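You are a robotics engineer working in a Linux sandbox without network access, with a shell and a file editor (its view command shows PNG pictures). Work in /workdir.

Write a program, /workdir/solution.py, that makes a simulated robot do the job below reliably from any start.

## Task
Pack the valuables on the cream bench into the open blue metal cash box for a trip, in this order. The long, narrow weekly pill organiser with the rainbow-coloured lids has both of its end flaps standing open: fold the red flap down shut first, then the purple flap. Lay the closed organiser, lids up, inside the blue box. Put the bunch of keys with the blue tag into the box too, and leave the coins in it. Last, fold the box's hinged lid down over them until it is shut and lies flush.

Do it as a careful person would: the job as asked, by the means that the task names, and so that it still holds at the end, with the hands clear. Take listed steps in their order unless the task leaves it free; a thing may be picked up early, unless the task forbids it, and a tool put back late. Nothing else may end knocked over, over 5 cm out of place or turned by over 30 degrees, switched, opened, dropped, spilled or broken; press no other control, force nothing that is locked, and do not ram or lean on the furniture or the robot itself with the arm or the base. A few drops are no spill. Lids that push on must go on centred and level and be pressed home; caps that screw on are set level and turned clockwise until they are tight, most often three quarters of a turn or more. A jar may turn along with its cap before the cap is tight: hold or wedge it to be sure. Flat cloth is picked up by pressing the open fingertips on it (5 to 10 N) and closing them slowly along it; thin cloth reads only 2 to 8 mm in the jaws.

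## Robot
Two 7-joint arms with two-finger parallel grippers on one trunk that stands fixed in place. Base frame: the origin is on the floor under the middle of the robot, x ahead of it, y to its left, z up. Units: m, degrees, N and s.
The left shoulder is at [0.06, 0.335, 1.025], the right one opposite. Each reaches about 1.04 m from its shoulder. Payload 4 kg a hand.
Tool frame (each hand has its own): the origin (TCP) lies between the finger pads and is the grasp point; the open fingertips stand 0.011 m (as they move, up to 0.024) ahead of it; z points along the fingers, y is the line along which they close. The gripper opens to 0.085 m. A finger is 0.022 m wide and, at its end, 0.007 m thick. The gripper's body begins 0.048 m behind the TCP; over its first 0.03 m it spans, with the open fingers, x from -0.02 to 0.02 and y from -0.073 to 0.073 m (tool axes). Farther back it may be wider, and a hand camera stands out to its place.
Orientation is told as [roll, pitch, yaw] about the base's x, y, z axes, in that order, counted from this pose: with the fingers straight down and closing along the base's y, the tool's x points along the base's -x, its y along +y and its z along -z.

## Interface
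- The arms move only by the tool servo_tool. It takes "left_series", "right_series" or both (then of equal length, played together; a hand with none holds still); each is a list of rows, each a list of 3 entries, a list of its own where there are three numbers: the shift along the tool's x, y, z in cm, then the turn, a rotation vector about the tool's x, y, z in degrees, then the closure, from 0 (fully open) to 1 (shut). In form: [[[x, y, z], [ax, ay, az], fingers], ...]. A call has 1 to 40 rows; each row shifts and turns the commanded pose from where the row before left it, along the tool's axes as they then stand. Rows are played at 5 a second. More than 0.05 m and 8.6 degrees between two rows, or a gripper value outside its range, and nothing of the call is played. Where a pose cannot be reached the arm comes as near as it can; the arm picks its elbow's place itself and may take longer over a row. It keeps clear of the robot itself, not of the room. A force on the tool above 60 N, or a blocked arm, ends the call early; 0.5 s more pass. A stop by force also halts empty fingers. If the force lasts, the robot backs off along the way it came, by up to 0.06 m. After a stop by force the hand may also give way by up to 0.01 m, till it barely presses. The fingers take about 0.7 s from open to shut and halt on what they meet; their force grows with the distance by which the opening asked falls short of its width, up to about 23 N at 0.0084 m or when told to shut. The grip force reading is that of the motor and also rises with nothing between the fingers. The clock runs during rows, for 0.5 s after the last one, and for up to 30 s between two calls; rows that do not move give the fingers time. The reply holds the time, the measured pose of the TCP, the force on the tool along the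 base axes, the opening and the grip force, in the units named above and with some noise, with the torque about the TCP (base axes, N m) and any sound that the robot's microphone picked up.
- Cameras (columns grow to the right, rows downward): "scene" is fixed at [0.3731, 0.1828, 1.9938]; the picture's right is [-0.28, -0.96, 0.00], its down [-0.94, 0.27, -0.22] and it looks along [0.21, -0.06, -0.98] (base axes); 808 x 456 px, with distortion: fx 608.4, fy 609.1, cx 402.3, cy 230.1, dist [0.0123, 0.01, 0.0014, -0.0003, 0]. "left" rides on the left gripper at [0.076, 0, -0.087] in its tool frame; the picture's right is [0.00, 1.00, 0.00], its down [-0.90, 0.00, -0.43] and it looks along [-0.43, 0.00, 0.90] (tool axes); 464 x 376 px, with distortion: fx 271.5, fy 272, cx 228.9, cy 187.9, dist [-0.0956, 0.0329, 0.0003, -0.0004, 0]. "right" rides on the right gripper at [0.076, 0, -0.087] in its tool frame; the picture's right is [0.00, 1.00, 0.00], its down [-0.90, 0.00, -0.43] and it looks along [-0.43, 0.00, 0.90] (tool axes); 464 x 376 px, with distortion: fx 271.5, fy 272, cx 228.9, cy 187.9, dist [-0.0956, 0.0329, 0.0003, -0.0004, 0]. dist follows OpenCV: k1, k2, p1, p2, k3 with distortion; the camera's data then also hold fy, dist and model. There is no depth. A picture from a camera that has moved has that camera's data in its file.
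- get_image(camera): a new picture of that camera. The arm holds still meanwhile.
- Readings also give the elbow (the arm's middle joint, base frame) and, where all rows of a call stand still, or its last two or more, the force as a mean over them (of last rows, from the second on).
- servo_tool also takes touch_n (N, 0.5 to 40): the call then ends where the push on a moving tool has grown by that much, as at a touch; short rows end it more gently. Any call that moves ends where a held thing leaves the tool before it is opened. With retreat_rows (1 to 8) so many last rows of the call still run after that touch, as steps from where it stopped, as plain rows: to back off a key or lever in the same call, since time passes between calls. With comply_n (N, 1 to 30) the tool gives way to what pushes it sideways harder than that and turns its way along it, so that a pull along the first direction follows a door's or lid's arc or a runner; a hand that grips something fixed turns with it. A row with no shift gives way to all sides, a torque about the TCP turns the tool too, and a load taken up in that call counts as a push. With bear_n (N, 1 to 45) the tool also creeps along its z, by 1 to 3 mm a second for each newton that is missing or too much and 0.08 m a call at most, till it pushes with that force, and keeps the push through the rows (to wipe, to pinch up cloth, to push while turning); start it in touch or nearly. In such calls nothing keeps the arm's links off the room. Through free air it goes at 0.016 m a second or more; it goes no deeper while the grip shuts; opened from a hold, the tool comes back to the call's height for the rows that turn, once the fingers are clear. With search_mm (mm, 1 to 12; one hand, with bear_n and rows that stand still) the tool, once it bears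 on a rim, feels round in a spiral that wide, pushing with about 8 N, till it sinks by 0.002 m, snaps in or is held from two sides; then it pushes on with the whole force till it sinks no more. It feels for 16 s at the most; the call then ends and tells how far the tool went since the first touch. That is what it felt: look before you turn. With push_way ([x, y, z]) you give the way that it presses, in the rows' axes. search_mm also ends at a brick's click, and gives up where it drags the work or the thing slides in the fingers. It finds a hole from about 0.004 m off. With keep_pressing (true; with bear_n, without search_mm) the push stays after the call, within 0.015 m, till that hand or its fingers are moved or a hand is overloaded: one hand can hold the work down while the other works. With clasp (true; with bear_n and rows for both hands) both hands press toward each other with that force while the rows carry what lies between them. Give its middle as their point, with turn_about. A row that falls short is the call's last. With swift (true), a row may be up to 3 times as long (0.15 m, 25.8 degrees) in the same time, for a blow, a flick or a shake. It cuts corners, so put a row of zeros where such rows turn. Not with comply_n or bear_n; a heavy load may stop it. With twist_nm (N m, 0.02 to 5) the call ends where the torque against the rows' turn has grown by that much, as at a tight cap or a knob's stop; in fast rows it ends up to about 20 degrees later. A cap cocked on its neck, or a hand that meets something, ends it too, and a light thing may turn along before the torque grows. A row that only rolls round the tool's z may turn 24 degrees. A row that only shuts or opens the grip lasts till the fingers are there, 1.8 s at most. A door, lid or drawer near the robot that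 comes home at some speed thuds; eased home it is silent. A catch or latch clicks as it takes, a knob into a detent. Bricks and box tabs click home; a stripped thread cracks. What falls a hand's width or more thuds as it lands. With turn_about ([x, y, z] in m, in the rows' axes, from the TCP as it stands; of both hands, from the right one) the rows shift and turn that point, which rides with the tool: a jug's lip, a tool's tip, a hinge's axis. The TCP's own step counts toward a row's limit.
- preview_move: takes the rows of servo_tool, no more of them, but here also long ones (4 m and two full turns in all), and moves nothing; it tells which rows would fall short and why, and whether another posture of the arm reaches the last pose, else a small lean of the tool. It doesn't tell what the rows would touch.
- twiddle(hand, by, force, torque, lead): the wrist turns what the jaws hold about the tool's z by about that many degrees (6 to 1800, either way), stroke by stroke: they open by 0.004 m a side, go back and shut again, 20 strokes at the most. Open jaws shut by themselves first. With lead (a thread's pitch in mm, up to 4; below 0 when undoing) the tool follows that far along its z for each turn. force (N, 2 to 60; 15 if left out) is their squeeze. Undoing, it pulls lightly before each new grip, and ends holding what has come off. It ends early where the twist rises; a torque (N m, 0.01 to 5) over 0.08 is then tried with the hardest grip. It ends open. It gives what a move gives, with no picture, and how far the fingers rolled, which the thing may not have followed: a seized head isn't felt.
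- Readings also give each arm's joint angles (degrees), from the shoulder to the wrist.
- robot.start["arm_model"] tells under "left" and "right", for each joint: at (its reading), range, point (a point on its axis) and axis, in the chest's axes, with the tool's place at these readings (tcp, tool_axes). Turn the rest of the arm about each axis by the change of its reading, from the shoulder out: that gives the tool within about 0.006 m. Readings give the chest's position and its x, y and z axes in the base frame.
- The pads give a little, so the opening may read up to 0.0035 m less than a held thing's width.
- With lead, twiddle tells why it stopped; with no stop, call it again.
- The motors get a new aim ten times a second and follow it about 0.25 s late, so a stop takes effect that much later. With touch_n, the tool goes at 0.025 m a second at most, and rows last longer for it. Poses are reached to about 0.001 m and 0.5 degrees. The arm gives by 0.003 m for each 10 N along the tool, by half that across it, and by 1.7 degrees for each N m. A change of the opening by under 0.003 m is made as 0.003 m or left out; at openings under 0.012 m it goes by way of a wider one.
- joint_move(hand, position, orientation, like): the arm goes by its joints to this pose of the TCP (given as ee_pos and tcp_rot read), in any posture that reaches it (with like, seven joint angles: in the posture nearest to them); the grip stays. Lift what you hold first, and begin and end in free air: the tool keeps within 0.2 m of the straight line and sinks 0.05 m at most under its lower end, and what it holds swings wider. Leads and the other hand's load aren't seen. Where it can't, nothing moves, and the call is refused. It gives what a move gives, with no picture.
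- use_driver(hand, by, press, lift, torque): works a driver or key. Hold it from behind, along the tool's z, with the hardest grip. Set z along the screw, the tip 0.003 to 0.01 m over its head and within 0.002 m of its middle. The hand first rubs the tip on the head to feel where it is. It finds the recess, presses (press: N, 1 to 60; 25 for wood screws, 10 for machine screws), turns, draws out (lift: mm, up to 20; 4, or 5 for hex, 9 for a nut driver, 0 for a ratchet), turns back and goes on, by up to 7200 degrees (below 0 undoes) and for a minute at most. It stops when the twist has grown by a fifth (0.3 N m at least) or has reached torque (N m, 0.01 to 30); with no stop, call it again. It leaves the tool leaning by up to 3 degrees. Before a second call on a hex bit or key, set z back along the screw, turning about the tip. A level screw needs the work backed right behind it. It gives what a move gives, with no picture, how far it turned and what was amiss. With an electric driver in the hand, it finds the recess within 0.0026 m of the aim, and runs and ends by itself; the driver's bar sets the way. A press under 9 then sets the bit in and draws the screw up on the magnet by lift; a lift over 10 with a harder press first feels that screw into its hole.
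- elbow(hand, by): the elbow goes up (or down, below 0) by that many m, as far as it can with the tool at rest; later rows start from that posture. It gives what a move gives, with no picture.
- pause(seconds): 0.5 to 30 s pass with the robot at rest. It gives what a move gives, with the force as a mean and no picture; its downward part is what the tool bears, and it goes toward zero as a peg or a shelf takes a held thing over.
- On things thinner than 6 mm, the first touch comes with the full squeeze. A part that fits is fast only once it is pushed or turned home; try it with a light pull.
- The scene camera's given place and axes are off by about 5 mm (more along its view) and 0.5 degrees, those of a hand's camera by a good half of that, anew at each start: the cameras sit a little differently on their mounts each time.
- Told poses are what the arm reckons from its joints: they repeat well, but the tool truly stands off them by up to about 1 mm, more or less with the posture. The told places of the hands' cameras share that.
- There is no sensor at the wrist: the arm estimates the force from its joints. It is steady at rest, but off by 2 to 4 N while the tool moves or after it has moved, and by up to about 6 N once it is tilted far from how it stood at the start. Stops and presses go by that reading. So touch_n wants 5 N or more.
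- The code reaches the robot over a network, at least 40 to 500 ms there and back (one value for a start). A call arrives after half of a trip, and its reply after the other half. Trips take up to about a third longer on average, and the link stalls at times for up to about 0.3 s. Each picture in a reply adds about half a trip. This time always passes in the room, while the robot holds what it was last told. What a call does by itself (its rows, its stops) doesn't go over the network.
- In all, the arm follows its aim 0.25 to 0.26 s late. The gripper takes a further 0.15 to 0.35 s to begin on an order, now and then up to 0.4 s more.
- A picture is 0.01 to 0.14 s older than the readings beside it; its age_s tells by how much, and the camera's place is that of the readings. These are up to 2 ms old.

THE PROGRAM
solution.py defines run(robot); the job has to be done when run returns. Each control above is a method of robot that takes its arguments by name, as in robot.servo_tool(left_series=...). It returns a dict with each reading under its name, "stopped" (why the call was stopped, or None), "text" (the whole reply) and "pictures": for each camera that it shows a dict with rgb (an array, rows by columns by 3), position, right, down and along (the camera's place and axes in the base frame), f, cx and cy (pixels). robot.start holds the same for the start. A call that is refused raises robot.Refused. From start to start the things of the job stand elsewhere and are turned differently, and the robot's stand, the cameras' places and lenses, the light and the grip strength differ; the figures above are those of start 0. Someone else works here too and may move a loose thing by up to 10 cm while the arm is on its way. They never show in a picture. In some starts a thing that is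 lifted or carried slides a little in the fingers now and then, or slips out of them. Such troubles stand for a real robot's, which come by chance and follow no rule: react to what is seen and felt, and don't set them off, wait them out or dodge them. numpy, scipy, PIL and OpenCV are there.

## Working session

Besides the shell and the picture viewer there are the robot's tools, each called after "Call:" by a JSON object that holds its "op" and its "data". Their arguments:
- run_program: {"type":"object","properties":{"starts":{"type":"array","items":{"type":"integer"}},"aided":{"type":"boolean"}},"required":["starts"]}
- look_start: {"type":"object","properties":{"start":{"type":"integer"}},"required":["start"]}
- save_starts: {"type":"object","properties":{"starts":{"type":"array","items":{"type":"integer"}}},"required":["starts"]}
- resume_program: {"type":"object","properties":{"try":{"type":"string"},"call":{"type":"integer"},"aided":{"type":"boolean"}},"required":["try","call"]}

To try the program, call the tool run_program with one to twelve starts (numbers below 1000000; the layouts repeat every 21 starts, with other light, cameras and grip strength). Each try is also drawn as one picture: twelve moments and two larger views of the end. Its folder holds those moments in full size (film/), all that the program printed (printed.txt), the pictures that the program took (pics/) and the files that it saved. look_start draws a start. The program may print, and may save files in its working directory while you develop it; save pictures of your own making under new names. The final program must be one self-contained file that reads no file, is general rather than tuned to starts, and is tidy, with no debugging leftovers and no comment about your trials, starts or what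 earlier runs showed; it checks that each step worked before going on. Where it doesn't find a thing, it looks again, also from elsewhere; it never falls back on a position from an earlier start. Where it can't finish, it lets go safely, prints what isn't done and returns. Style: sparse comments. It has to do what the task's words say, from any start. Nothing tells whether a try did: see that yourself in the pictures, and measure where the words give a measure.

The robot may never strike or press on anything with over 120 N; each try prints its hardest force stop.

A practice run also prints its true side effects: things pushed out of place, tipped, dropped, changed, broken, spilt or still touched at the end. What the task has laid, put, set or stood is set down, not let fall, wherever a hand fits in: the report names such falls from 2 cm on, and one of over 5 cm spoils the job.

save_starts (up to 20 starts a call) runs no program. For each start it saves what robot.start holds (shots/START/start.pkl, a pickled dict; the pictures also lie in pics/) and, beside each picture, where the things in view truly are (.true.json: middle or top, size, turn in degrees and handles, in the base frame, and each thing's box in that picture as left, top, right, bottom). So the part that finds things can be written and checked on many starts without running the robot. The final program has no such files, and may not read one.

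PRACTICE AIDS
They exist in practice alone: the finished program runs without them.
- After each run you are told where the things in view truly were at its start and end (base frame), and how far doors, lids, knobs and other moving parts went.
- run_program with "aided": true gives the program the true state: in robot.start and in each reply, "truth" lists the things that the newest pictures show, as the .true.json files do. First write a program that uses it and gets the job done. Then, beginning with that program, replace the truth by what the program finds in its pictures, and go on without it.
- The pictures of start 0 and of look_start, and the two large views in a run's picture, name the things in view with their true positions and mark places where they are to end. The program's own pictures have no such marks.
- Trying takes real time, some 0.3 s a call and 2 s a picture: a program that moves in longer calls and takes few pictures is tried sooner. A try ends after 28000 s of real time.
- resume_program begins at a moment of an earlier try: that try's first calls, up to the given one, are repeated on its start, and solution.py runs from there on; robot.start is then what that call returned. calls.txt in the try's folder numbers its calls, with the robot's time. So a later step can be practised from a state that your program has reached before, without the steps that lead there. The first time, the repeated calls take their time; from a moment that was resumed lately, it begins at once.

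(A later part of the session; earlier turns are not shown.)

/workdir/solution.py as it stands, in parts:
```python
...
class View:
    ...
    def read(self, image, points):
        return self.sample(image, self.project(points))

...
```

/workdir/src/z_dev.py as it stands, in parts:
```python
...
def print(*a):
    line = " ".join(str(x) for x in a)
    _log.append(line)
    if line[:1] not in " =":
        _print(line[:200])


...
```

View /workdir/v_mont_037.png

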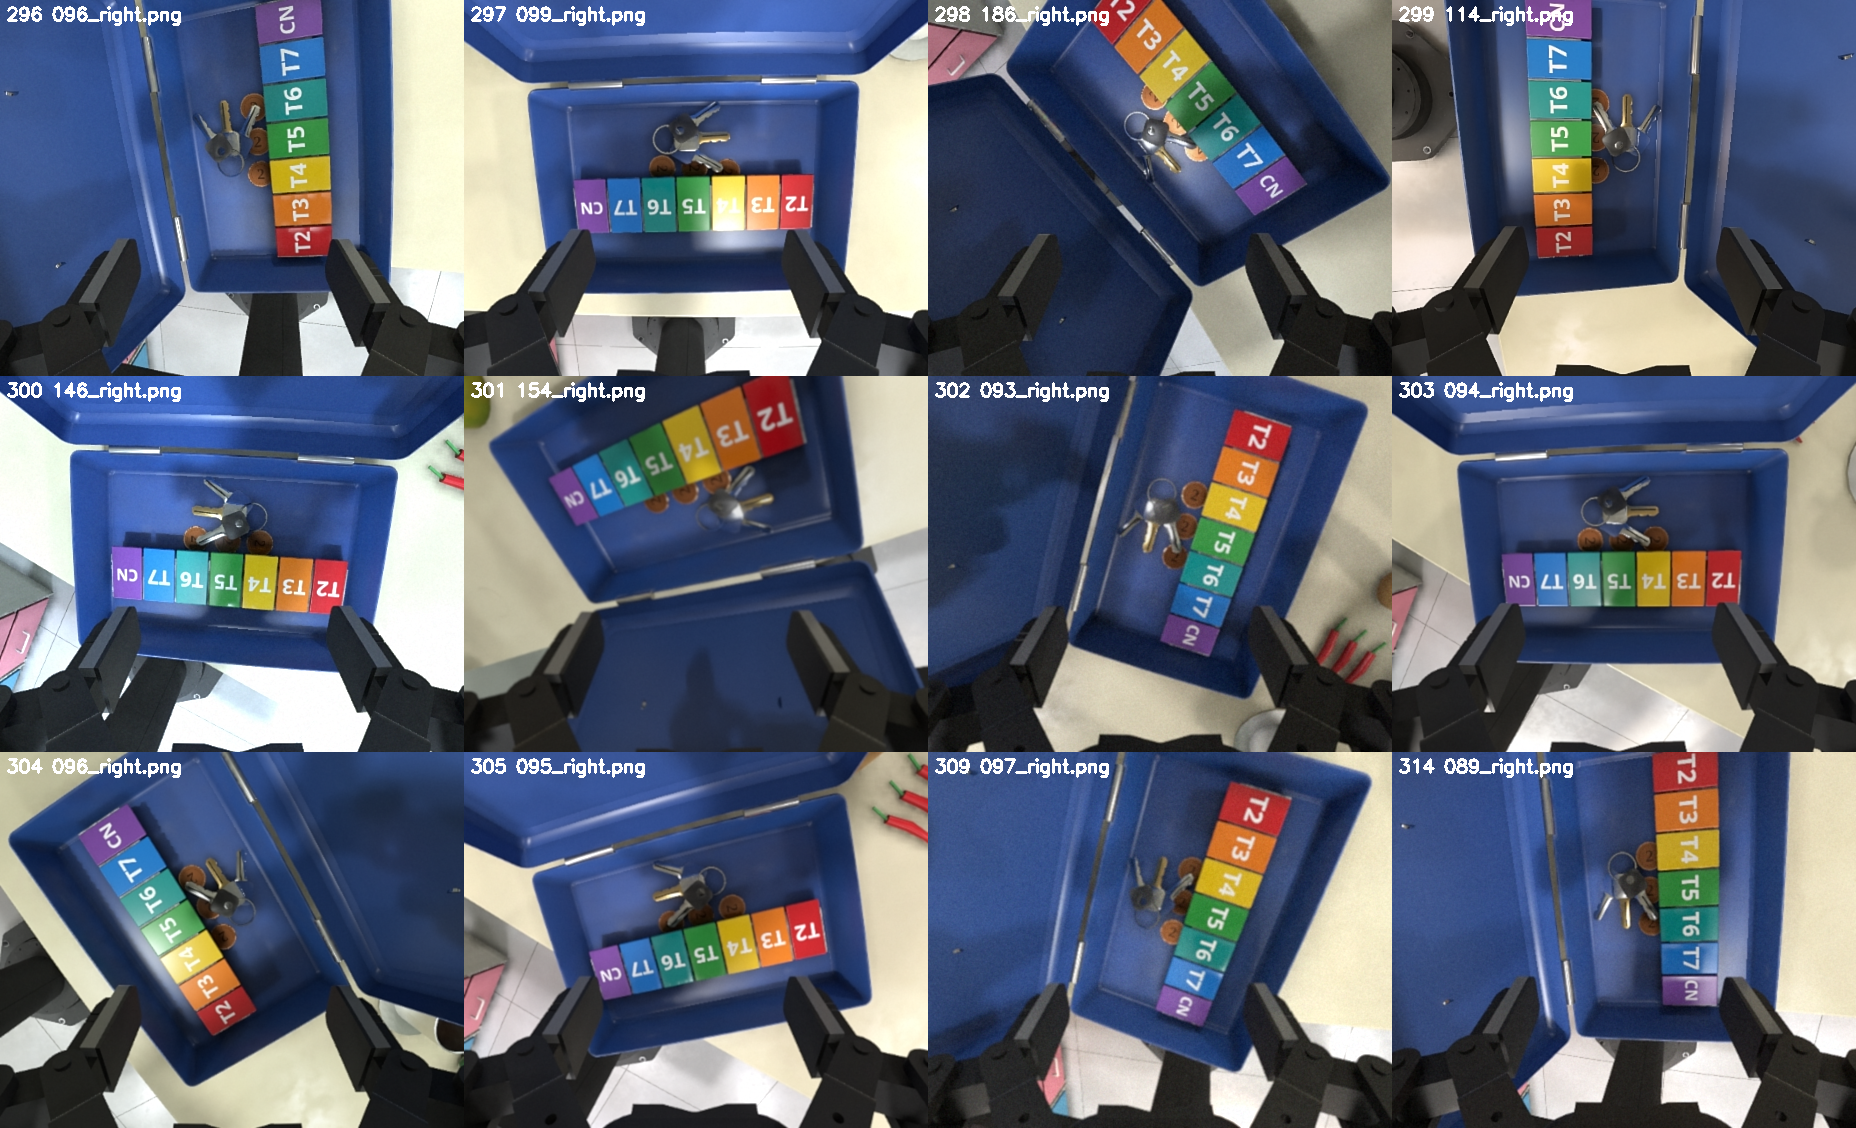

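```bash
cd /workdir && ls runs | grep ^037 && for d in runs/037_start*; do echo "== $d"; cat $d/printed.txt; done; ls runs/037_start296
```

```text
037_start296
037_start297
037_start298
037_start299
037_start300
037_start301
037_start302
037_start303
037_start304
037_start305
037_start309
037_start314
== runs/037_start296
The box is packed and shut.
== runs/037_start297
The box is packed and shut.
== runs/037_start298
While laying the organiser in the box: it slipped from the fingers.
While putting the keys into the box: it slipped from the fingers.
While putting the keys into the box: it slipped from the fingers.
The box is packed and shut.
== runs/037_start299
While laying the organiser in the box: it slipped from the fingers.
The box is packed and shut.
== runs/037_start300
While putting the keys into the box: the fingers did not close on it.
The box is packed and shut.
== runs/037_start301
While laying the organiser in the box: it slipped from the fingers.
While laying the organiser in the box: it slipped from the fingers.
While laying the organiser in the box: it slipped from the fingers.
The box is packed and shut.
== runs/037_start302
The box is packed and shut.
== runs/037_start303
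The box is packed and shut.
== runs/037_start304
The box is packed and shut.
== runs/037_start305
The box is packed and shut.
== runs/037_start309
The box is packed and shut.
== runs/037_start314
The box is packed and shut.
calls.txt
film
film.png
pics
printed.txt
solution.py
```

```bash
cd /workdir && python3 -c "import ast;ast.parse(open('solution.py').read());print('parses')"; grep -nE "open\(|imread|imwrite|pickle|truth|np\.load|np\.save" solution.py; cmp solution.py runs/037_start314/solution.py && echo "same as the tried file"; grep -nE "^(import|from) " solution.py; grep -c "#" solution.py
```

```text
parses
same as the tried file
2:import itertools
3:from collections import Counter
4:from dataclasses import dataclass, replace
5:from functools import partial
7:import cv2
8:import numpy as np
9:from scipy import ndimage
10:from scipy.optimize import least_squares
11:from scipy.spatial.transform import Rotation
4
```

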